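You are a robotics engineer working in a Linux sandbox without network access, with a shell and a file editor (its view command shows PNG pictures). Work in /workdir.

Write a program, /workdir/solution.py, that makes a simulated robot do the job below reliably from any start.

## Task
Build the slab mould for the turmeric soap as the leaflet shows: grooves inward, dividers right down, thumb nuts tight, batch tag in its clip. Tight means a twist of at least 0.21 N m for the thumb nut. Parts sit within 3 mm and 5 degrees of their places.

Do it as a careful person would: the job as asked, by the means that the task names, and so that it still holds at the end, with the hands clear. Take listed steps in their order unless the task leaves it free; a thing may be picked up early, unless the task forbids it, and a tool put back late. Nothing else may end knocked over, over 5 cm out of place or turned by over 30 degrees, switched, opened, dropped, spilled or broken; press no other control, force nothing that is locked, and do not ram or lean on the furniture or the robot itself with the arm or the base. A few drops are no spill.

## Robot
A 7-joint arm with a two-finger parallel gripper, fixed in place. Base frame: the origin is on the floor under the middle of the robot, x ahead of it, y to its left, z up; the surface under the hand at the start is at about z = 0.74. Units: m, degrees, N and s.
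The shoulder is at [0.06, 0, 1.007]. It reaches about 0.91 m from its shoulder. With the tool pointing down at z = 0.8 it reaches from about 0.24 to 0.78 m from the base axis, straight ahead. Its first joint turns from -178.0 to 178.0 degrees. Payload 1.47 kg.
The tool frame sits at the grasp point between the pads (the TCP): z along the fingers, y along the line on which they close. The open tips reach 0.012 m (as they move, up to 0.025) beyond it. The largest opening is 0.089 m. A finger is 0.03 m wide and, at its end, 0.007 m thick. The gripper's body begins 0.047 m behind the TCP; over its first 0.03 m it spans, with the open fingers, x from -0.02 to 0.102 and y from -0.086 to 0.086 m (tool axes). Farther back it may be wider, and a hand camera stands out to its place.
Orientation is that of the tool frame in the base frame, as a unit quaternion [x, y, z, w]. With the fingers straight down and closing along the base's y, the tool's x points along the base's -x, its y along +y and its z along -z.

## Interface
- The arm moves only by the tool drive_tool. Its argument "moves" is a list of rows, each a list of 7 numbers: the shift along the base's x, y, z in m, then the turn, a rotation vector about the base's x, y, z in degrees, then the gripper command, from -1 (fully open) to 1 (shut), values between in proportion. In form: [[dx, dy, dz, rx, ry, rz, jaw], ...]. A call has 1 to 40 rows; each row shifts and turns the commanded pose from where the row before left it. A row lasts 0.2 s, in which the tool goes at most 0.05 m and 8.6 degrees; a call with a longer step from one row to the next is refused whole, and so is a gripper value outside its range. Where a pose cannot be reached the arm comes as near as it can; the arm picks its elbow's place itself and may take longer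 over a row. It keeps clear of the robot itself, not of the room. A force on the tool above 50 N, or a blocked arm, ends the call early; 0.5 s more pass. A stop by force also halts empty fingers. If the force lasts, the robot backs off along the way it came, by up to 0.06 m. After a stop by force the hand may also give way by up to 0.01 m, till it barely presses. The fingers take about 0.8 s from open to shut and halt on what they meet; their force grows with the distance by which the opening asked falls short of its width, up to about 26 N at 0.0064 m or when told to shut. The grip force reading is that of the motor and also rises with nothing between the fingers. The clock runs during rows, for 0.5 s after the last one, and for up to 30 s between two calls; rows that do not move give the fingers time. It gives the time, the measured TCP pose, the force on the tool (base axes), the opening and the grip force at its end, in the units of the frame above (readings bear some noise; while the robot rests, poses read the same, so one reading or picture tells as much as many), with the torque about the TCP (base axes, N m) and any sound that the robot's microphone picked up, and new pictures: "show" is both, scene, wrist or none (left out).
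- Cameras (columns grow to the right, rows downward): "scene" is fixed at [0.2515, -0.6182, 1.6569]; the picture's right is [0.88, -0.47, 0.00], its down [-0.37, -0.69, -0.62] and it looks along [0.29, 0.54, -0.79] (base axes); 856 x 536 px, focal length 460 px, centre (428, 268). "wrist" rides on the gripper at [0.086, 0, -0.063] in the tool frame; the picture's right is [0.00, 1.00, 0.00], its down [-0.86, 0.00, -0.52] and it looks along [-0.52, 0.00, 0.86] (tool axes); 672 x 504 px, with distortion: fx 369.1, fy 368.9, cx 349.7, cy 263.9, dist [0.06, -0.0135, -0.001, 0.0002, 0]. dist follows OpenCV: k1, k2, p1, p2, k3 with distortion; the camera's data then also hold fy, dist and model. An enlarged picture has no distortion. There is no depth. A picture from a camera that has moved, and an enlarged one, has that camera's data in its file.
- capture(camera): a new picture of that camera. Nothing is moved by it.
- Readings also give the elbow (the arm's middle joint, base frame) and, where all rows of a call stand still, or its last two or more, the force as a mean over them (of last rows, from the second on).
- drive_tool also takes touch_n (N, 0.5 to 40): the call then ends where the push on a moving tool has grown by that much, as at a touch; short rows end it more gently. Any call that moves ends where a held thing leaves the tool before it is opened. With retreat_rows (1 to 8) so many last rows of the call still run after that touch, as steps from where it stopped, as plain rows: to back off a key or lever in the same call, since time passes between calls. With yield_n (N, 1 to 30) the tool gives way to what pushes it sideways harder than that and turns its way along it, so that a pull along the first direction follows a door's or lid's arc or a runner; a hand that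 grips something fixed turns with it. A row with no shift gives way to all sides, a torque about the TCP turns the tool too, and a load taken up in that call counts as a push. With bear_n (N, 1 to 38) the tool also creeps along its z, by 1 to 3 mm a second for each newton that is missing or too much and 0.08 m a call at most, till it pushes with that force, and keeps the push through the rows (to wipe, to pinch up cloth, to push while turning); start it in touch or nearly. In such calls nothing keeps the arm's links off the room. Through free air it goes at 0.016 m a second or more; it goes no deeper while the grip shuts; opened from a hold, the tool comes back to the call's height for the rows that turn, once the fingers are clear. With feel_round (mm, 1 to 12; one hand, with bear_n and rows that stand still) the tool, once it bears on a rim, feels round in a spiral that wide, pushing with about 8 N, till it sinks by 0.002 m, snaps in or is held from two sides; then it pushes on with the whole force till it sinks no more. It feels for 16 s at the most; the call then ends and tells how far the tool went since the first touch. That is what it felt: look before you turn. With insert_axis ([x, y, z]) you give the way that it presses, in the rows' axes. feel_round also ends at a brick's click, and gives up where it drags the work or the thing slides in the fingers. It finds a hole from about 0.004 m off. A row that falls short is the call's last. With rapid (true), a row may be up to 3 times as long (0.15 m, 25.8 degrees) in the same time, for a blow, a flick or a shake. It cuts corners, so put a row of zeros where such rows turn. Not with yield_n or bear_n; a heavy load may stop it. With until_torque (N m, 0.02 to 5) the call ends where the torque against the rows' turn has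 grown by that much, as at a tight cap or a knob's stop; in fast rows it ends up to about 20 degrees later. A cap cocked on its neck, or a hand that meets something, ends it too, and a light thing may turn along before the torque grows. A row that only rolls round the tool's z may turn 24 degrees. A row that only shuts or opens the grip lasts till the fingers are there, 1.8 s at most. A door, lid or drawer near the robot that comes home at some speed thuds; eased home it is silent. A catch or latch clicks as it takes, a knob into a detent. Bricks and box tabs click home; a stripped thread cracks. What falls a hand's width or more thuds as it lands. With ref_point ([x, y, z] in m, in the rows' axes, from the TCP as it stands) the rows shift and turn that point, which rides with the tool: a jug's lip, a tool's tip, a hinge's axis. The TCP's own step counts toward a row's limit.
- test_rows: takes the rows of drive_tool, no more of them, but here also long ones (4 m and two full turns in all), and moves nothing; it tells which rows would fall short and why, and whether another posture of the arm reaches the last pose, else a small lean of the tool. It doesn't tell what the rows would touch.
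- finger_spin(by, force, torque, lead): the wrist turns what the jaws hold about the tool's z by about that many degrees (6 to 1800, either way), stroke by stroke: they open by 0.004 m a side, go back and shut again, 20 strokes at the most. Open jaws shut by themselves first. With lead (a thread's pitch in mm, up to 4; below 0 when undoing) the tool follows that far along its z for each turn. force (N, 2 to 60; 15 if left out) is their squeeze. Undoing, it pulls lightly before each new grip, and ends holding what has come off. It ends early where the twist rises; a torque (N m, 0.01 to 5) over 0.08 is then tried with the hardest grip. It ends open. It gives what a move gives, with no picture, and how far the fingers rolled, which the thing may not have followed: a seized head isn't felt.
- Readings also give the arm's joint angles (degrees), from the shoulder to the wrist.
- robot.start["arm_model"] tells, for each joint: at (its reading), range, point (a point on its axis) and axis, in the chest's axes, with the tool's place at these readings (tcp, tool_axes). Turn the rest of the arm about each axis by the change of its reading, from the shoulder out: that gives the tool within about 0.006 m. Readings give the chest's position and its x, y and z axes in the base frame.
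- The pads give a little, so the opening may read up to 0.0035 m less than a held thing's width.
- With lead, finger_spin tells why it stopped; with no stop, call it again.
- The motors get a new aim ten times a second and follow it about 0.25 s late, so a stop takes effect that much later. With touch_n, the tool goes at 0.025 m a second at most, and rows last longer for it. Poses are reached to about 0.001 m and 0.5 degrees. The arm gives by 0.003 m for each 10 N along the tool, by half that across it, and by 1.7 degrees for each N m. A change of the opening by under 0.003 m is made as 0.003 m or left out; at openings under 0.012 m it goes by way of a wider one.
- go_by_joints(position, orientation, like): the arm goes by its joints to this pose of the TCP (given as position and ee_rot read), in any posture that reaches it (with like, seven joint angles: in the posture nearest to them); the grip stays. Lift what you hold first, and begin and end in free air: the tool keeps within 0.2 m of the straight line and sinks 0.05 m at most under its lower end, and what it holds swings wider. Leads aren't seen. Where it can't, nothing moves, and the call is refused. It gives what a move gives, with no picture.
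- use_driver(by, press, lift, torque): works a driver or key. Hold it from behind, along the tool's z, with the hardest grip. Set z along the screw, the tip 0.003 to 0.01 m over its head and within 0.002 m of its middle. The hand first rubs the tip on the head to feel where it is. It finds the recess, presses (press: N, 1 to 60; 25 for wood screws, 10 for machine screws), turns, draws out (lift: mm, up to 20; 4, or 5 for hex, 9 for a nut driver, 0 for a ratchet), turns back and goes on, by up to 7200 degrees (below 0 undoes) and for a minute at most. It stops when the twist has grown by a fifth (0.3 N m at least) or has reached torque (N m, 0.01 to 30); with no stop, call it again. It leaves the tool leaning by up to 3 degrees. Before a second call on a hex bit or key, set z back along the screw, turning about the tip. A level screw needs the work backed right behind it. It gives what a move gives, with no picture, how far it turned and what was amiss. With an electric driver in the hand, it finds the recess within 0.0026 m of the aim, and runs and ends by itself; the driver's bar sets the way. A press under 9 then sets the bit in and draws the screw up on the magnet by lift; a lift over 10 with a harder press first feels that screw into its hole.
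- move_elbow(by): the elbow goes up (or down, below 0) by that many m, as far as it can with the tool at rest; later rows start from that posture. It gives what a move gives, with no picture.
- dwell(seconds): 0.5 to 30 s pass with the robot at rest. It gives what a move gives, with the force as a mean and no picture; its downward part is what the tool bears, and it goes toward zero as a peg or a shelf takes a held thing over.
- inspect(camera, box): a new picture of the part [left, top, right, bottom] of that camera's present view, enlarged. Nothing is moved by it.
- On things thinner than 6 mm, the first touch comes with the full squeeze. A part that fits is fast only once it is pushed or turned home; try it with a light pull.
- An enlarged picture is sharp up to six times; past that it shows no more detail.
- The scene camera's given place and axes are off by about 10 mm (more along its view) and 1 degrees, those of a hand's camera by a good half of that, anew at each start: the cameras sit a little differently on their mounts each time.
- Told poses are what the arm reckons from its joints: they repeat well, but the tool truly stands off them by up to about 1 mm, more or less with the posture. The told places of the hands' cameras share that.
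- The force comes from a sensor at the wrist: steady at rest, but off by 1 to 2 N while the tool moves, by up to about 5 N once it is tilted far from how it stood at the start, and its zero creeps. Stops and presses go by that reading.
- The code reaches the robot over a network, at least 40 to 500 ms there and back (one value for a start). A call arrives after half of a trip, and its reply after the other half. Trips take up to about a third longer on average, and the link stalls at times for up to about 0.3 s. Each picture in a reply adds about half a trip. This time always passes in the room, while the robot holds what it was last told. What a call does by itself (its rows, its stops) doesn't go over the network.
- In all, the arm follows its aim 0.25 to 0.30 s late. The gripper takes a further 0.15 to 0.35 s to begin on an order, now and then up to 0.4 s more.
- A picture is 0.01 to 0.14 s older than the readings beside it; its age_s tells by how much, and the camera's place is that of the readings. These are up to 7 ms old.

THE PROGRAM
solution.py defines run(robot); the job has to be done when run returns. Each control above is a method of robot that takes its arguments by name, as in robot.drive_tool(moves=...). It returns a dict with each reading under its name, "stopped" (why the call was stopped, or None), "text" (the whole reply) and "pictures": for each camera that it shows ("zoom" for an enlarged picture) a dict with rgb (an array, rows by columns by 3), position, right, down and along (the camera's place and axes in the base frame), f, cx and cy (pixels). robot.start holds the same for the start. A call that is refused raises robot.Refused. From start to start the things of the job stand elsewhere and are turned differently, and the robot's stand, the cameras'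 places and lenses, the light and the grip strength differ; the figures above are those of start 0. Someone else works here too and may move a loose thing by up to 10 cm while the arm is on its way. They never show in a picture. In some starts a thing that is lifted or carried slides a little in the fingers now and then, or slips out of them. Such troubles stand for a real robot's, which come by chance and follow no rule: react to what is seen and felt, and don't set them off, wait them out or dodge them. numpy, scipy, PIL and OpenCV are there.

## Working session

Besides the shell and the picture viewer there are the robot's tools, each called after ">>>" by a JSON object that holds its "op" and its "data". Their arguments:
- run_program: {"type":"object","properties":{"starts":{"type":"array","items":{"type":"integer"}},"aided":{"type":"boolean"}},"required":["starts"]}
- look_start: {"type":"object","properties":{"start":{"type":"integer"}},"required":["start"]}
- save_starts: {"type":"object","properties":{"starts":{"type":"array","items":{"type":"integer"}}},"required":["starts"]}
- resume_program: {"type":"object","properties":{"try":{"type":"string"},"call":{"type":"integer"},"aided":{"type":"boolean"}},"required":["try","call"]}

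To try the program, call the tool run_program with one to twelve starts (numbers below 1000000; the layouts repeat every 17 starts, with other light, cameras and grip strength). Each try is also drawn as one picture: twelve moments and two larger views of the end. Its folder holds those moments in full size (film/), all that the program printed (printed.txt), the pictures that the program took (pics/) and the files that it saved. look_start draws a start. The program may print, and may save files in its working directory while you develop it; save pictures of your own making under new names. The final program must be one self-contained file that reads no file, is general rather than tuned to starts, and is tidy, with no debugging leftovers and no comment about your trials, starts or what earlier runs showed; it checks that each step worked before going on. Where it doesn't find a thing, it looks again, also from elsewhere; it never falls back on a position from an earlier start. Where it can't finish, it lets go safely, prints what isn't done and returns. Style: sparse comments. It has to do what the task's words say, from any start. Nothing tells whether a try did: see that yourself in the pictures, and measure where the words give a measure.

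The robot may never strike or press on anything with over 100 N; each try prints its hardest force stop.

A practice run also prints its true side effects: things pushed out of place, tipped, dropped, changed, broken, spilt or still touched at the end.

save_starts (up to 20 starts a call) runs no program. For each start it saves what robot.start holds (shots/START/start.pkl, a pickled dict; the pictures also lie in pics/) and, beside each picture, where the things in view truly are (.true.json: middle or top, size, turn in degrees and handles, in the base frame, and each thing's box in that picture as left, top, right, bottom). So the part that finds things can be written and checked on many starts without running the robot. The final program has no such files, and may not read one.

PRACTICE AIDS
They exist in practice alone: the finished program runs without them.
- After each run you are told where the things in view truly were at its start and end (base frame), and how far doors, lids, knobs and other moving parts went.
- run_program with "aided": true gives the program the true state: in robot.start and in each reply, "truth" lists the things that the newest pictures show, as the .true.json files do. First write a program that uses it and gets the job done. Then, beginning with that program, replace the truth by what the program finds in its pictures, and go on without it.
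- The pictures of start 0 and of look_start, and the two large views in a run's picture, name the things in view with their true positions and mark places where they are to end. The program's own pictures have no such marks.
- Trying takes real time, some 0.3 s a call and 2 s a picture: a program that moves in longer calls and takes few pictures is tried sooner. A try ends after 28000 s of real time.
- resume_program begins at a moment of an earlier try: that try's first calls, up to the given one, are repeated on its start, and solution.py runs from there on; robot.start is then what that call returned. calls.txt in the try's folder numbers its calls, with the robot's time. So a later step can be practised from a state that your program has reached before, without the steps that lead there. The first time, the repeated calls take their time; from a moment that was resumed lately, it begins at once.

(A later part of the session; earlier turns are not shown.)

```bash
cd /workdir && ls . src dev && wc -l src/*.py && cat src/a_base.py src/b_arm.py src/c_shapes.py
```

```text
.:
__pycache__
all.txt
dev
pics
runs
shots
solution.py
src
start0

dev:
cal.pkl
cal0.py
e2.py
e3.py
e4.py
job0.py
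job1.py
job2.py
kin.py
lay.py
layouts.pkl
lib.py
meas.py
meas2.py
mini.py
mk.sh
mont.py
old
prelude.py
run_all.py
run_elbow.py
run_survey.py
show.py
t1.py
t10.py
t11.py
t12.py
t13.py
t14.py
t15.py
t2.py
t3.py
t4.py
t5.py
t6.py
t7.py
t8.py
t9.py

src:
a_base.py
b_arm.py
c_shapes.py
d_edges.py
e_find.py
f_plan.py
g_job.py
h_build.py
   85 src/a_base.py
  152 src/b_arm.py
  174 src/c_shapes.py
  189 src/d_edges.py
  274 src/e_find.py
  156 src/f_plan.py
  180 src/g_job.py
  419 src/h_build.py
 1629 total
"""Builds the slab mould: finds every part with the hand camera, fits it to its place and checks it."""
from itertools import product

import cv2
import numpy as np
from numpy.linalg import inv, norm
from scipy.spatial.transform import Rotation

MM = 1e-3
DEG = np.pi / 180
EX, EY, EZ = np.eye(3)


class Trouble(Exception):
    """A step that cannot be finished."""


class Surprise(Exception):
    """Things are not where they were thought to be: look again."""


# ---------------------------------------------------------------- poses

def rot(axis, angle):
    return Rotation.from_rotvec(np.asarray(axis, float) * angle).as_matrix()


def pose(p=(0, 0, 0), R=None):
    T = np.eye(4)
    T[:3, 3] = p
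    if R is not None:
        T[:3, :3] = R
    return T


def apply(T, P):
    return np.asarray(P) @ T[:3, :3].T + T[:3, 3]


def shifted(T, d):
    return pose(T[:3, 3] + d, T[:3, :3])


def twist(d):
    return pose(d[:3], Rotation.from_rotvec(d[3:]).as_matrix())


def rotvec(R):
    return Rotation.from_matrix(R).as_rotvec()


def untwist(T):
    return np.r_[T[:3, 3], rotvec(T[:3, :3])]


def apart(a, b):
    """A distance between two poses, in which a radian counts for 0.1 m."""
    return norm(untwist(inv(a) @ b) * [1, 1, 1, 0.1, 0.1, 0.1])


def unit(v):
    return v / np.maximum(norm(v, axis=-1, keepdims=True), 1e-12)


def heading(v):
    return np.arctan2(v[1], v[0])


def wrap(a):
    return (a + np.pi) % (2 * np.pi) - np.pi


def hand(yaw, pitch=0.0):
    """Fingers down, the camera's side toward yaw, and the fingers swung toward that side by pitch."""
    return rot(EZ, yaw) @ rot(EX, np.pi) @ rot(EY, pitch)


def jaw_for(opening):
    return float(np.clip(0.978 - opening / 0.0452, -1, 1))


def tip_reach(opening):
    """How far the fingertips stand beyond the TCP."""
    return np.interp(opening, [0, 0.02, 0.035, 0.05, 0.065, 0.089], [0.0248, 0.0248, 0.024, 0.0224, 0.0196, 0.012])


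# ---------------------------------------------------------------- arm

class Arm:
    FOLD, STRETCH = 0.2, 0.632

    def __init__(self, robot):
        self.robot = robot
        self.reply = robot.start
        self.jaw = -1.0
        self.aim = self.T
        model = robot.start["arm_model"]
        chest = pose(robot.start["chest position"], np.array(robot.start["chest axes"]).T)
        self.at = np.radians(model["at"])
        self.limits = np.radians(model["range"])
        self.points = apply(chest, model["point"])
        self.axes = unit(np.array(model["axis"]) @ chest[:3, :3].T)
        self.home = chest @ pose(model["tcp"], np.array(model["tool_axes"]).T)
        self.shoulder = self.points[1]

    @property
    def T(self):
        return pose(self.reply["position"], Rotation.from_quat(self.reply["ee_rot"]).as_matrix())

    @property
    def load(self):
        """The upward force on the tool, and the torque about the line on which the fingers close."""
        force = self.reply.get("mean force", self.reply["wrist_force"])
        return np.array([force[2], self.reply["ft_torque"] @ self.T[:3, 1]])

    @property
    def opening(self):
        return self.reply["gripper_width"]

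    def forward(self, q):
        T, J = np.eye(4), np.zeros((6, 7))
        for i in range(7):
            axis, point = T[:3, :3] @ self.axes[i], apply(T, self.points[i])
            J[:3, i], J[3:, i] = np.cross(point, axis), axis
            R = rot(self.axes[i], q[i] - self.at[i])
            T = T @ pose(self.points[i] - R @ self.points[i], R)
        T = T @ self.home
        J[:3] += np.cross(J[3:].T, T[:3, 3]).T
        return T, J

    def posture(self, T):
        """Joint angles for T with the elbow up, and how far they leave the tool from it."""
        q = np.array([self.bearing(T), 0.3, 0, 1.7, 0, 1.2, -self.swivel(T)])
        free = [0, 1, 3, 4, 5, 6]
        for _ in range(60):
            now, J = self.forward(q)
            e = np.r_[T[:3, 3] - now[:3, 3], rotvec(T[:3, :3] @ now[:3, :3].T)]
            if norm(e) < 1e-4:
                break
            J = J[:, free]
            q[free] += np.clip(J.T @ np.linalg.solve(J @ J.T + 1e-4 * np.eye(6), e), -0.25, 0.25)
            q = np.clip(q, self.limits[:, 0] + 0.08, self.limits[:, 1] - 0.08)
        return q, norm(e)

    def bearing(self, T):
        return heading(T[:3, 3] - self.shoulder)

    def swivel(self, T):
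        """Turn of the hand from the middle of the wrist's range."""
        return wrap(heading(T[:3, 1]) + np.pi / 2 - self.bearing(T))

    def stretch(self, T):
        """Distance from shoulder to wrist that T needs."""
        d = T[:3, 3] - 0.247 * T[:3, 2] - self.shoulder
        along = d @ T[:3, 2]
        return np.hypot(norm(d - along * T[:3, 2]) - 0.076, along)

    def reaches(self, T):
        return self.FOLD < self.stretch(T) < self.STRETCH and abs(self.swivel(T)) < 160 * DEG

    def within_reach(self, T):
        """T, moved toward or away from the shoulder as far as the arm needs."""
        for _ in range(100):
            if self.FOLD < self.stretch(T) < self.STRETCH:
                break
            outward = unit((T[:3, 3] - 0.247 * T[:3, 2] - self.shoulder) * [1, 1, 0])
            T = shifted(T, outward * 0.003 * np.sign(0.4 - self.stretch(T)))
        return T

    def drive(self, poses, **options):
        """One row for each pose. Returns why it stopped, or None."""
        for first in range(0, len(poses), 40):
            path = [self.aim] + list(poses[first:first + 40])
            rows = [[*(b[:3, 3] - a[:3, 3]), *np.degrees(rotvec(b[:3, :3] @ a[:3, :3].T)), self.jaw]
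                    for a, b in zip(path, path[1:])]
            self.reply = self.robot.drive_tool(moves=np.round(rows, 6).tolist(), **options)
            self.aim = path[-1]
            if self.reply["stopped"]:
                here = self.T
                near = [self.between(a, b, s) for a, b in zip(path, path[1:]) for s in np.linspace(0, 1, 11)]
                self.aim = min(near, key=lambda T: apart(T, here))
                if apart(self.aim, here) > 0.003:
                    self.aim = here
                log('      stop:', self.reply["stopped"][:90])  # dev
                return self.reply["stopped"]
        return None

    @staticmethod
    def between(a, b, s):
        R = Rotation.from_rotvec(s * rotvec(b[:3, :3] @ a[:3, :3].T)).as_matrix() @ a[:3, :3]
        return pose(a[:3, 3] + s * (b[:3, 3] - a[:3, 3]), R)

    def line(self, a, b, step=0.04, turn=8 * DEG):
        """Poses from a to b, turning the way that keeps the wrist in its range."""
        yaw = self.swivel(b) - self.swivel(a) + wrap(self.bearing(b) - self.bearing(a))
        back = pose(b[:3, 3], rot(EZ, -yaw) @ b[:3, :3])
        angle = np.hypot(yaw, norm(rotvec(back[:3, :3] @ a[:3, :3].T)))
        n = int(max(1, np.ceil(norm(b[:3, 3] - a[:3, 3]) / step), np.ceil(angle / turn)))
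        poses = []
        for s in np.arange(1, n + 1) / n:
            T = self.between(a, back, s)
            poses.append(pose(T[:3, 3], rot(EZ, s * yaw) @ T[:3, :3]))
        return poses

    def move(self, *goals, step=0.04, turn=8 * DEG, rest=0, **options):
        poses = [self.aim]
        for goal in goals:
            poses += self.line(poses[-1], goal, step, turn)
        return self.drive(poses[1:] + [poses[-1]] * rest, **options)

    def shift(self, d, **options):
        return self.move(shifted(self.aim, d), **options)

    def unwind(self):
        """Turns the wrist to the middle of its range."""
        turn = np.radians(self.reply["joint angles"][6])
        n = int(abs(turn) / (8 * DEG)) + 1
        self.drive([self.aim @ pose(R=rot(EZ, -turn * k / n)) for k in range(1, n + 1)])

    def elbow_up(self):
        """Brings the arm back to its upright posture where it has drifted from it."""
        if abs(self.reply["joint angles"][2]) < 35:
            return
        try:
            self.reply = self.robot.go_by_joints(position=self.aim[:3, 3].tolist(),
                                                 orientation=Rotation.from_matrix(self.aim[:3, :3]).as_quat().tolist(),
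                                                 like=np.degrees(self.posture(self.aim)[0]).tolist())
        except self.robot.Refused:
            pass

    def grip(self, opening):
        self.jaw = 1.0 if opening <= 0 else jaw_for(opening)
        return self.drive([self.aim] * 3)

    def rest(self, rows=4):
        return self.drive([self.aim] * rows)



# ---------------------------------------------------------------- shapes

class Shape:
    """A block with notches and upright holes, in mm: kept as boxes and as points along its edges."""

    def __init__(self, size, cuts=(), holes=(), rounding=0.6, centre=(0, 0, 0)):
        self.half = np.array(size) / 2 * MM
        self.rounding = rounding * MM
        self.edges = np.zeros((0, 4, 3))
        cuts = np.array(cuts, float).reshape(-1, 2, 3) * MM
        grid = [np.unique(np.clip(np.r_[-h, h, cuts[:, :, a].ravel()], -h, h)) for a, h in enumerate(self.half)]
        middles = np.stack(np.meshgrid(*[(g[1:] + g[:-1]) / 2 for g in grid], indexing="ij"), -1)
        full = np.ones(middles.shape[:3], bool)
        for lo, hi in cuts:
            full &= ~((middles > lo) & (middles < hi)).all(-1)
        self.boxes = np.array([[[g[i + k] for g, i in zip(grid, cell)] for k in (0, 1)] for cell in np.argwhere(full)])
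        full = np.pad(full, 1)
        for a, b, c in ((0, 1, 2), (1, 2, 0), (2, 0, 1)):
            cells, axes = full.transpose(a, b, c), np.eye(3)[[a, b, c]]
            for i, j, k in np.ndindex(len(grid[a]) - 1, len(grid[b]), len(grid[c])):
                around = cells[i + 1, j:j + 2, k:k + 2]
                if around.sum() == 1 and grid[a][i + 1] - grid[a][i] > 2.5 * MM:
                    u, v = 1 - 2 * np.argwhere(around)[0]
                    ends = [[s, grid[b][j], grid[c][k]] @ axes for s in grid[a][i:i + 2]]
                    self.add_line(*ends, u * axes[1], v * axes[2])
        for x in holes:
            for side in (-1, 1):
                self.add_ring(np.array([x * MM, 0, side * self.half[2]]), -4 * MM, side * EZ)
        self.edges[:, 0] += np.array(centre) * MM
        self.boxes += np.array(centre) * MM
        self.hull = np.array([[self.boxes[:, 0].min(0), self.boxes[:, 1].max(0)]])

    def add_line(self, a, b, face, other):
        length = norm(b - a)
        n = int(np.clip(np.sqrt(length / MM) * 1.5, 4, 30))
        rows = [[a + s * (b - a), (b - a) / length, face, other] for s in (np.arange(n) + 0.75) / (n + 0.5)]
        self.edges = np.concatenate([self.edges, rows])

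    def add_ring(self, centre, radius, face, n=16, lobes=0.0):
        """A rim round an upright axis; a radius below zero is a hole's."""
        rows = []
        for angle in 2 * np.pi * np.arange(n) / n:
            ray, r = rot(EZ, angle) @ EX, abs(radius) + lobes * np.cos(8 * angle)
            along = unit(r * np.cross(EZ, ray) - 8 * lobes * np.sin(8 * angle) * ray)
            rows.append([centre + r * ray, along, face, np.sign(radius) * np.cross(along, EZ)])
        self.edges = np.concatenate([self.edges, rows])


def grooves(places, width, face):
    return [[(x - width / 2, face - 4, -99), (x + width / 2, 99, 99)] for x in places]


def slots(places, side):
    """Slots to the middle from the top (side 1) or the bottom (side -1), with wider mouths."""
    return [np.sort([(x - half, -99, side * z), (x + half, 99, side * 99)], axis=0)
            for x in places for half, z in ((2.7, -0.5), (3.7, 22.6))]


STUDS = np.array([(-134, -88, 0), (-134, 88, 0), (134, 88, 0), (134, -88, 0)]) * MM
STUD_HEIGHT = 0.073
SHEET = np.array([(-108, -79, 0), (108, -79, 0), (108, 79, 0), (-108, 79, 0)]) * MM
CROSSINGS = (-66, -22, 22, 66)


def base_shape():
    shape = Shape((320, 240, 20), rounding=0, centre=(0, 0, -10))
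    shape.edges = shape.edges[:0]
    for a, b in zip(SHEET, np.roll(SHEET, 1, 0)):
        shape.add_line(a, (a + b) / 2, EZ, EZ)
        shape.add_line((a + b) / 2, b, EZ, EZ)
    studs = [[p - [0.003, 0.003, 0], p + [0.003, 0.003, STUD_HEIGHT]] for p in STUDS]
    shape.boxes = shape.hull = np.concatenate([shape.boxes, studs])
    return shape


def nut_shape():
    shape = Shape((28, 28, 17), rounding=0.8)
    shape.edges = shape.edges[:0]
    for z, side in ((0.0085, 1), (-0.0035, -1)):
        shape.add_ring(z * EZ, 0.01335, side * EZ, 48, lobes=0.0006)
        shape.add_ring(side * 0.0085 * EZ, -0.0031, side * EZ)
    shape.add_ring(-0.0085 * EZ, 0.007, -EZ)
    shape.boxes = np.array([[(-x, -y, z), (x, y, 8.5)] for x, y, z in
                            ((11, 4.5, -3), (4.5, 11, -3), (8.5, 8.5, -3), (4.5, 4.5, -8.5))]) * MM
    return shape


def tag_shape():
    shape = Shape((50, 3, 82), [[(-99, -9, -99), (-12, 9, 3)], [(12, -9, -99), (99, 9, 3)]])
    shape.hull = np.array([[(-25, -1.5, 3), (25, 1.5, 41)], [(-12, -1.5, -41), (12, 1.5, 3)]]) * MM
    return shape


def blocks(boxes):
    """A shape that only takes up room; boxes are pairs of corners in m."""
    shape = Shape((1, 1, 1))
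    shape.edges, shape.boxes = shape.edges[:0], np.array(boxes, float)
    shape.hull = shape.boxes
    return shape


SHAPES = {
    "frame": blocks([[(0, 0, 0), (0, 0, 0)]]),
    "base": base_shape(),
    "clip": Shape((35, 13.4, 13.6), [[(-12.5, -2, -99), (12.5, 2, 99)]], centre=(0, -110, 6.8)),
    "long wall": Shape((292, 18, 50), grooves((-114, 114), 13.4, 9) + grooves(CROSSINGS, 5.4, 9), holes=(-134, 134)),
    "short wall": Shape((164.6, 12, 50), grooves((-27, 27), 5.4, 6)),
    "long divider": Shape((222.6, 4, 50), slots(CROSSINGS, 1), rounding=0.3),
    "cross divider": Shape((164.6, 4, 50), slots((-27, 27), -1), rounding=0.3),
    "clamp bar": Shape((208, 34, 12), holes=(-88, 88)),
    "thumb nut": nut_shape(),
    "batch tag": tag_shape(),
}


class Part:
    def __init__(self, kind, T, shape=None):
        self.kind = kind
        self.shape = shape or SHAPES[kind]
        self.T = T
        self.place = None
        self.support = 1.0

    @property
    def p(self):
        return self.T[:3, 3]


def gripper_boxes(opening):
    """The fingers, their links and the body, in the tool frame."""
    y, tip = opening / 2, tip_reach(opening)
    half = np.array([[(-0.015, y, tip - 0.034), (0.015, y + 0.010, tip)],
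                     [(-0.016, y, tip - 0.052), (0.016, y + 0.016, tip - 0.034)],
                     [(-0.019, y, tip - 0.075), (0.019, y + 0.030, tip - 0.052)],
                     [(-0.020, 0.0, -0.12), (0.020, y / 2 + 0.052, tip - 0.070)]])
    return np.concatenate([half, np.sort(half * [1, -1, 1], axis=1)])


def fingertips(opening):
    """The outline of the nearly shut fingers, a known target in the tool frame."""
    shape = Shape((1, 1, 1), rounding=0, centre=(0, 0, -200))
    shape.edges = shape.edges[:0]
    for side in (-1, 1):
        for x, inner, outer, top in ((15, 2, 7, 23.4), (10, 8, 13.5, 11.3)):
            corners = [(x, inner, top), (x, outer, top), (x, outer, top - 16)]
            a, b, c = (np.array(corners) * MM + opening / 2 * EY) * [1, side, 1]
            shape.add_line(a, b, EX, EZ)
            shape.add_line(b, c, EX, side * EY)
    return shape


def gap(Ta, a, Tb, b):
    """The least clearance between boxes a at Ta and boxes b at Tb; below zero where they overlap."""
    T = inv(Ta) @ Tb
    R = T[:3, :3]
    apart = apply(T, b.mean(1))[None] - a.mean(1)[:, None]
    half_a, half_b = (a[:, 1] - a[:, 0])[:, None] / 2, (b[:, 1] - b[:, 0])[None] / 2
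    along_a = np.abs(apart) - half_a - half_b @ np.abs(R).T
    along_b = np.abs(apart @ R) - half_b - half_a @ np.abs(R)
    return np.maximum(along_a.max(2), along_b.max(2)).min()


def hand_boxes(opening):
    """All of the hand that may strike something, in the tool frame."""
    y, tip = opening / 2, tip_reach(opening)
    half = np.array([[(-0.015, y, tip - 0.013), (0.015, y + 0.007, tip)],
                     [(-0.015, y, tip - 0.045), (0.015, y + 0.0135, tip - 0.013)],
                     [(-0.018, y, tip - 0.062), (0.018, y + 0.026, tip - 0.045)],
                     [(-0.020, 0.0, -0.090), (0.020, y / 2 + 0.062, -0.040)],
                     [(0.0, 0.0, -0.120), (0.115, 0.030, -0.047)],
                     [(-0.045, 0.0, -0.250), (0.045, 0.050, -0.080)]])
    return np.concatenate([half, np.sort(half * [1, -1, 1], axis=1)])
```

```bash
cd /workdir && cat src/f_plan.py src/g_job.py
```

```text
# ---------------------------------------------------------------- places and grips

HALF_TURN = pose(R=rot(EZ, np.pi))
END_OVER_END = pose(R=rot(EY, np.pi))
ACROSS = rot(EZ, np.pi / 2)
PLACES = {
    "long wall": [pose([0, 0.0884, 0.025], rot(EZ, np.pi)), pose([0, -0.0884, 0.025])],
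    "short wall": [pose([0.114, 0, 0.025], ACROSS), pose([-0.114, 0, 0.025], ACROSS.T)],
    "long divider": [pose([0, y * MM, 0.025]) for y in (27, -27)],
    "cross divider": [pose([x * MM, 0, 0.025], ACROSS) for x in CROSSINGS],
    "clamp bar": [pose([x * MM, 0, 0.056], ACROSS) for x in (-134, 134)],
    "thumb nut": [pose(p + 0.0705 * EZ) for p in STUDS],
    "batch tag": [pose([0, -0.11, 0.041])],
}
ENTRY = {"long wall": 0.073, "short wall": 0.05, "long divider": 0.05, "cross divider": 0.05,
         "clamp bar": 0.023, "thumb nut": 0.011, "batch tag": 0.0136}
RACK_BLOCKS = {"long wall": 0.095, "short wall": 0.055, "long divider": 0.09, "cross divider": 0.055, "batch tag": 0.0}
DEPTHS = {"clamp bar": (10,), "thumb nut": (13,), "batch tag": (28, 20)}
PITCHES = (0, 10, -10, 20, -20, 28, -28, 36, -36, 45, -45)
TRAY = TABLE + 0.008


class Grip:
    """A way to hold a part: the tool's pose G in the part's frame."""

    def __init__(self, G, width, cost, spare=0.014):
        self.G, self.width, self.cost = G, width, cost
        self.opening = width + spare
        self.path = [G]


def grip_from(side, height, width, yaw, pitch, depth, offset, cost, spare=0.014):
    """Fingers down onto the face that the rotation side turns up, their lowest corner depth below it."""
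    R, corner = hand(yaw * DEG, pitch * DEG), 0.015 * abs(np.sin(pitch * DEG))
    tip = np.array([offset, 0, height - depth + corner]) + R[:, 2] * [1, 1, 0] * max(0.0, depth - corner) / 2
    G = pose(R=side) @ pose(tip - R[:, 2] * tip_reach(width), R)
    return Grip(G, width, cost + 3 * abs(pitch * DEG) + 25 * abs(offset), spare)


def offsets(part, far=False):
    """Places along a part to hold it at; far from its middle it cannot be carried, only pulled."""
    if part.kind in ("thumb nut", "batch tag"):
        return [0.0]
    limit = part.shape.half[0] - 0.02 if far else 0.03 if part.kind == "long wall" else 0.045
    return sorted({s * x for x in np.arange(0, limit + 1e-6, 0.015) for s in (1, -1)})


def top_grips(part, far=False):
    """Grips from the top, by the thickness, with which a part can be put in."""
    half, nut = part.shape.half, part.kind == "thumb nut"
    ways = product(range(0, 360, 45 if nut else 180), [0] if nut else PITCHES,
                   enumerate(DEPTHS.get(part.kind, (36, 28, 18))), offsets(part, far), (0.014, 0.007))
    return [grip_from(np.eye(3), half[2], 2 * half[1], yaw, pitch, depth * MM, offset, 0.4 * rank + (spare < 0.01), spare)
            for yaw, pitch, (rank, depth), offset, spare in ways]


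def tipped(part, angle, side):
    """The turn that tips a part's top toward its +y, about its bottom edge on the given side."""
    R, foot = rot(EX, -angle * DEG), part.shape.half * [0, side, -1]
    return pose(foot - R @ foot, R)


def leaning_grips(part):
    """Grips on a standing wall with the hand aslant: the wall tips toward it as the fingers shut."""
    grips = []
    for angle, yaw, pitch in product((8, -8, 15, -15), (0, 180), PITCHES):
        half = part.shape.half
        grip = grip_from(np.eye(3), half[2], 2 * half[1], yaw, pitch, 0.028, 0, 1.5 + abs(angle) / 8, 0.036)
        grip.path = [tipped(part, angle, np.sign(angle)) @ grip.G]
        grips.append(grip)
    return grips


def flat_grips(part, far=False):
    """Grips across a plate that lies on its face."""
    half, up = part.shape.half, np.sign(part.T[2, 1])
    depth = 2 * half[1] + (0.002 if half[1] < 0.003 else -0.002)
    side, middle = rot(EX, -up * np.pi / 2), 0.0
    if part.kind == "batch tag":
        side, middle = np.array([EZ, np.cross(up * EY, EZ), up * EY]).T, 0.022
    return [grip_from(side, half[1], 0.05, yaw, pitch, depth, offset + middle, 0)
            for yaw in (0, 180) for pitch in (PITCHES if half[1] > 0.003 else PITCHES[:3]) for offset in offsets(part, far)]


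def lever_grips(part):
    """Grips by the thickness on a flat plate with air under its top edge: the lower finger tips it up first."""
    half, up = part.shape.half, np.sign(part.T[2, 1])
    corner = half * [0, -up, 1]
    grips = []
    for angle, depth, yaw, pitch in product((20, 30, 40, 46), (24, 18, 14), (0, 180), (0, 15, -15)):
        raised = tipped(part, up * angle, -up)
        grip = grip_from(np.eye(3), half[2], 2 * half[1], yaw, pitch, depth * MM, 0, 3 - angle / 40 - depth / 15)
        grip.opening = (grip.width + depth * MM * np.sin(angle * DEG) + 0.008) / np.cos(angle * DEG)
        under = corner - apply(raised, corner) + up * raised[:3, 1] * ((grip.opening - grip.width) / 2 - 0.003)
        grip.path = [shifted(raised @ grip.G, under), raised @ grip.G]
        grips.append(grip)
    return grips


def nut_grips(part):
    """Grips on a nut in any posture, closing level and across its axis."""
    axis = part.T[:3, 2]
    yaws = [heading(-axis), heading(axis)] if abs(axis[2]) < 0.98 else np.radians(range(0, 360, 45))
    grips = []
    for yaw, pitch in product(yaws, PITCHES):
        R = hand(yaw, pitch * DEG)
        tip = part.p + R[:, 2] * 0.004
        tip[2] = max(tip[2], lowest(part.T, part.shape.boxes) + 0.002 + 0.015 * abs(np.sin(pitch * DEG)))
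        grips.append(Grip(inv(part.T) @ pose(tip - R[:, 2] * tip_reach(0.028), R), 0.028, 2 * abs(pitch * DEG)))
    return grips


def rotvec_to_upright(T):
    axis = np.cross(T[:3, 2], EZ)
    return (unit(axis) if norm(axis) > 0.02 else T[:3, 0]) * np.arccos(np.clip(T[2, 2], -1, 1))


def lowest(T, boxes):
    return (apply(T, boxes.mean(1))[:, 2] - (boxes[:, 1] - boxes[:, 0]) / 2 @ np.abs(T[2, :3])).min()


def shelves(part, mould):
    """Poses on the half-built mould, in its frame, at which a flat plate has air under its top edge."""
    kind, half = part.kind, part.shape.half
    flat = rot(EX, np.sign(part.T[2, 1]) * np.pi / 2)
    if kind == "batch tag":
        return [pose([s * 0.130, y, 0.062 + half[1]], rot(EZ, yaw) @ flat) for s in (-1, 1) for y in (0, 0.02, -0.02)
                for yaw in (np.pi / 2, -np.pi / 2) if (rot(EZ, yaw) @ flat)[0, 2] * s > 0]
    lines = [(np.array([0, 0, 0.05]), EY)]
    if "wall" in kind:
        lines = []
        for wall in (other for other in mould if other.kind == "long wall"):
            low, middle = (-0.12, 0.105) if kind == "long wall" else (-0.052, half[0])
            side = np.array([1, np.sign(wall.place[1, 3]), 1])
            slope = unit(np.array([0, 0.0794 - low, 0.05]))
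            lines.append(((low * EY + slope * middle) * side, slope * side))
    poses = []
    for (middle, slope), x, way in product(lines, np.arange(-6, 7) * 0.011, (1, -1)):
        along = slope * way
        face = np.cross(EX, slope * np.sign(slope[1]))
        poses.append(pose(middle + x * EX + face * half[1], np.array([along, np.cross(face, along), face]).T @ flat))
    return poses


def surroundings(site, parts):
    """What the hand keeps clear of besides the parts: the leaflet, the bench's end and the racks' blocks."""
    room = [Part("leaflet", site @ pose([0, 0.17, -0.02], rot(EX, -20 * DEG)), blocks([[(-0.25, 0, 0), (0.25, 0.1, 0.35)]])),
            Part("bench end", site, blocks([[(-1.0, -0.3, -0.02), (-0.63, 0.5, 0.8)]]))]
    for part in parts:
        if part.kind in RACK_BLOCKS and part.T[2, 2] > 0.999 and lowest(part.T, part.shape.hull) > TABLE + 0.005:
            x, (_, y, z) = RACK_BLOCKS[part.kind], part.shape.half
            pairs = [[(s * x - 0.009, -y - 0.008, -z), (s * x + 0.009, y + 0.008, 0.016 - z)] for s in (-1, 1)]
            room.append(Part("rack", part.T, blocks(pairs)))
    return room


# ---------------------------------------------------------------- the job

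CLEAR = TABLE + 0.125
TORQUE = 0.32
THREAD = 0.008
SLIDES = (0.0, 0.008, 0.016, 0.024)
CLOSE = ((-0.08, -0.03, 50), (0.08, -0.03, -50), (0, 0.03, 0))
SWEEP = [((0, -0.06, 0.38), (0, -0.06, 0), 0)] + [
    ((side * x, y, z), (side * to_x, to_y, 0), 0) for side in (-1, 1)
    for (x, y, z), (to_x, to_y) in (((0.19, -0.07, 0.36), (0.30, -0.06)), ((0.34, -0.15, 0.33), (0.34, -0.16)),
                                    ((0.47, -0.07, 0.36), (0.42, -0.06)), ((0.35, 0.03, 0.37), (0.37, 0.02)))]


class Job:
    def __init__(self, robot):
        self.robot, self.arm, self.lens = robot, Arm(robot), Lens()
        self.base = self.site = None
        self.mould, self.loose, self.room = [], [], []
        self.held = self.grip = self.taken_at = self.lost_at = None

    @property
    def parts(self):
        return self.mould + self.loose

    def free_places(self, kind):
        return [place for place in PLACES[kind]
                if not any(part.kind == kind and norm(part.place[:3, 3] - place[:3, 3]) < 0.01 for part in self.mould)]

    # ------------------------------------------------------------ moving about

    def raised(self, T):
        low = lowest(T, hand_boxes(self.arm.opening))
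        if self.held:
            low = min(low, lowest(T @ inv(self.grip.G), self.held.shape.hull))
        return self.arm.within_reach(shifted(T, max(0, CLEAR - low) * EZ))

    def travel(self, T):
        """Goes to T, or to above it, at a height that clears everything."""
        arm = self.arm
        for _ in range(3):
            start, end = self.raised(arm.aim), self.raised(T)
            stop = arm.move(start, *[self.raised(P) for P in arm.line(start, end, 0.034, 7 * DEG)], step=0.045, turn=8.4 * DEG, rest=2)
            self.check_hold()
            if not stop and apart(arm.T, end) < 0.004:
                return
            log('   travel short', mm(inv(end) @ arm.T), arm.reply['joint angles'])  # dev
            arm.aim = arm.T
            arm.move(self.raised(shifted(arm.aim, 0.1 * EZ)))
            arm.unwind()
            arm.elbow_up()
        raise Trouble("the arm does not get to its place")

    def check_hold(self):
        if self.held and self.arm.opening < min(self.grip.width - 0.002, 0.8 * self.grip.width):
            log('   DROPPED', self.arm.T[:3, 3] * 1e3)  # dev
            self.held, self.lost_at = None, self.arm.T[:3, 3]
            raise Surprise("the part slipped out")

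    def creep(self, T, touch=6.0, step=0.005):
        """Moves to T until it touches something; returns how far it is left from T."""
        stop = self.arm.move(T, step=step, touch_n=touch, rest=1)
        self.check_hold()
        return norm(self.arm.T[:3, 3] - T[:3, 3]) + 1e-6 if stop else 0.0

    def release(self):
        """Takes the push off what is held, lets go and draws back."""
        arm = self.arm
        arm.shift((arm.T[2, 3] - arm.aim[2, 3]) * EZ)
        self.held = None
        arm.grip(self.grip.width + 0.008)
        self.withdraw()

    def withdraw(self):
        self.arm.move(self.arm.within_reach(self.arm.aim @ pose(-0.055 * EZ)), step=0.015)

    # ------------------------------------------------------------ looking

    def look(self):
        picture = self.robot.inspect(camera="wrist", box=[0, 0, 672, 504])
        keep(self, picture)  # dev
        if self.held:
            self.held.T = self.arm.T @ inv(self.grip.G)
        return View(picture["pictures"]["zoom"], self.arm.T, self.arm.opening, self.lens)

    def peer(self, eye, target, yaw=0, frame=None):
        """A picture from eye toward target, both in the base's frame, from as near as the arm gets."""
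        frame = self.base.T if frame is None else frame
        eye, target = apply(frame, [eye, target])
        for _ in range(3):
            along = unit(target - eye)
            down = unit(np.cross(along, rot(EZ, yaw * DEG) @ frame[:3, 0]))
            T = self.arm.within_reach(pose(eye, np.array([np.cross(down, along), down, along]).T) @ inv(CAMERA))
            eye = apply(T, CAMERA[:3, 3])
        if not self.held:
            self.arm.jaw = jaw_for(0.005)
        self.travel(T)
        self.arm.rest(2)
        return self.look()

    def search_base(self):
        views = []
        for bearing in np.radians([-35, 10, 55, 100, -80]):
            self.travel(pose(self.arm.shoulder * [1, 1, 0] + rot(EZ, bearing) @ [0.42, 0, 1.15], hand(bearing, 40 * DEG)))
            self.arm.rest(2)
            views.append(self.look())
            if len(views) >= 3:
                if self.base is None:
                    self.lens.cast = colour_cast(views)
                T = find_base(views)
                if T is not None:
                    return T
        raise Trouble("the mould base is not to be seen")

    def begin(self):
        """Finds the base, and with its liner the true seat of the camera."""
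        arm = self.arm
        arm.jaw = jaw_for(0.005)
        arm.shift(max(0, 1.1 - arm.aim[2, 3]) * EZ)
        arm.unwind()
        arm.elbow_up()
        for _ in range(3):
            self.lens.seat = np.eye(4)
            T = self.search_base()
            self.base = Part("base", T)
            views = [self.peer(eye, (0, -0.01, 0), yaw) for eye, yaw in
                     (((0.11, -0.04, 0.22), -100), ((0.1, 0.03, 0.25), -20), ((0, 0, 0.3), 0),
                      ((-0.1, 0.03, 0.25), 20), ((-0.11, -0.04, 0.22), 100))]
            for windows in ((16, 12, 10, 8), (10, 8, 6, 5), (4, 3, 2.5), (2.5, 1.5, 1, 1)):
                support, _ = refine([self.base], views, [], [5, 5, 3, 0.1, 0.1, 2], self.lens, windows)
            log('cal %.2f' % support, 'seat', mm(self.lens.seat), 'base', mm(inv(T) @ self.base.T))  # dev
            if support > 0.8:
                self.mould = [self.base, Part("clip", self.base.T)]
                self.site = self.base.T
                return
        raise Trouble("the mould base cannot be measured")

    def track_mould(self, views, span=0.004):
        """Follows the mould by small moves; tells whether the views bear it out."""
        before = [part.T for part in self.mould]
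        others = self.parts + [self.held] * bool(self.held)
        search(self.mould, views, others, {0: span, 1: span})
        if span > 0.005:
            for spans in ({0: 0.004, 5: 0.04}, {1: 0.004, 5: 0.02}, {0: 0.003, 1: 0.003}):
                search(self.mould, views, others, spans)
        support, count = refine(self.mould, views, others, [2, 2, 0.5, 0.03, 0.03, 0.5])
        log('   mould %.2f %d' % (support, count), mm(inv(before[0]) @ self.base.T))  # dev
        if support > 0.62 and count > 15:
            return True
        for part, T in zip(self.mould, before):
            part.T = T
        return False

    def overview(self):
        """A picture of the whole mould, wherever it has got to."""
        for _ in range(3):
            view = self.peer((0, -0.02, 0.29), (0, -0.045, 0))
            if self.track_mould([view]) or self.track_mould([view], 0.015):
                return view
            nudge(self.mould, untwist(inv(self.base.T) @ self.search_base()))
        raise Trouble("the mould is not to be made out")

    def survey(self, kind):
        """Finds all loose parts anew, and looks closer until one of this kind is among them."""
        self.loose = []
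        self.overview()
        wanted = {name: len(self.free_places(name)) for name in PLACES}
        views = [self.peer(*sight, frame=self.site) for sight in SWEEP]
        spots = [] if self.lost_at is None else [np.r_[self.lost_at[:2], self.site[2, 3]]]
        spots += [apply(self.site, [x, y, 0]) for x in (0.33, -0.38, 0) for y in (-0.12, 0.06)]
        self.loose = find_parts(views, self.mould, wanted)
        for spot in spots:
            if sum(part.kind == kind for part in self.loose) == wanted[kind]:
                break
            views += self.study(spot, 0.26)
            self.loose = find_parts(views, self.mould, wanted)
        self.lost_at = None
        self.room = self.room or surroundings(self.site, self.loose)
        log('survey', ' '.join('%s%s%.0f' % (p.kind[0], p.kind.split()[1][0], p.support * 100) for p in self.loose), len(views))  # dev
```

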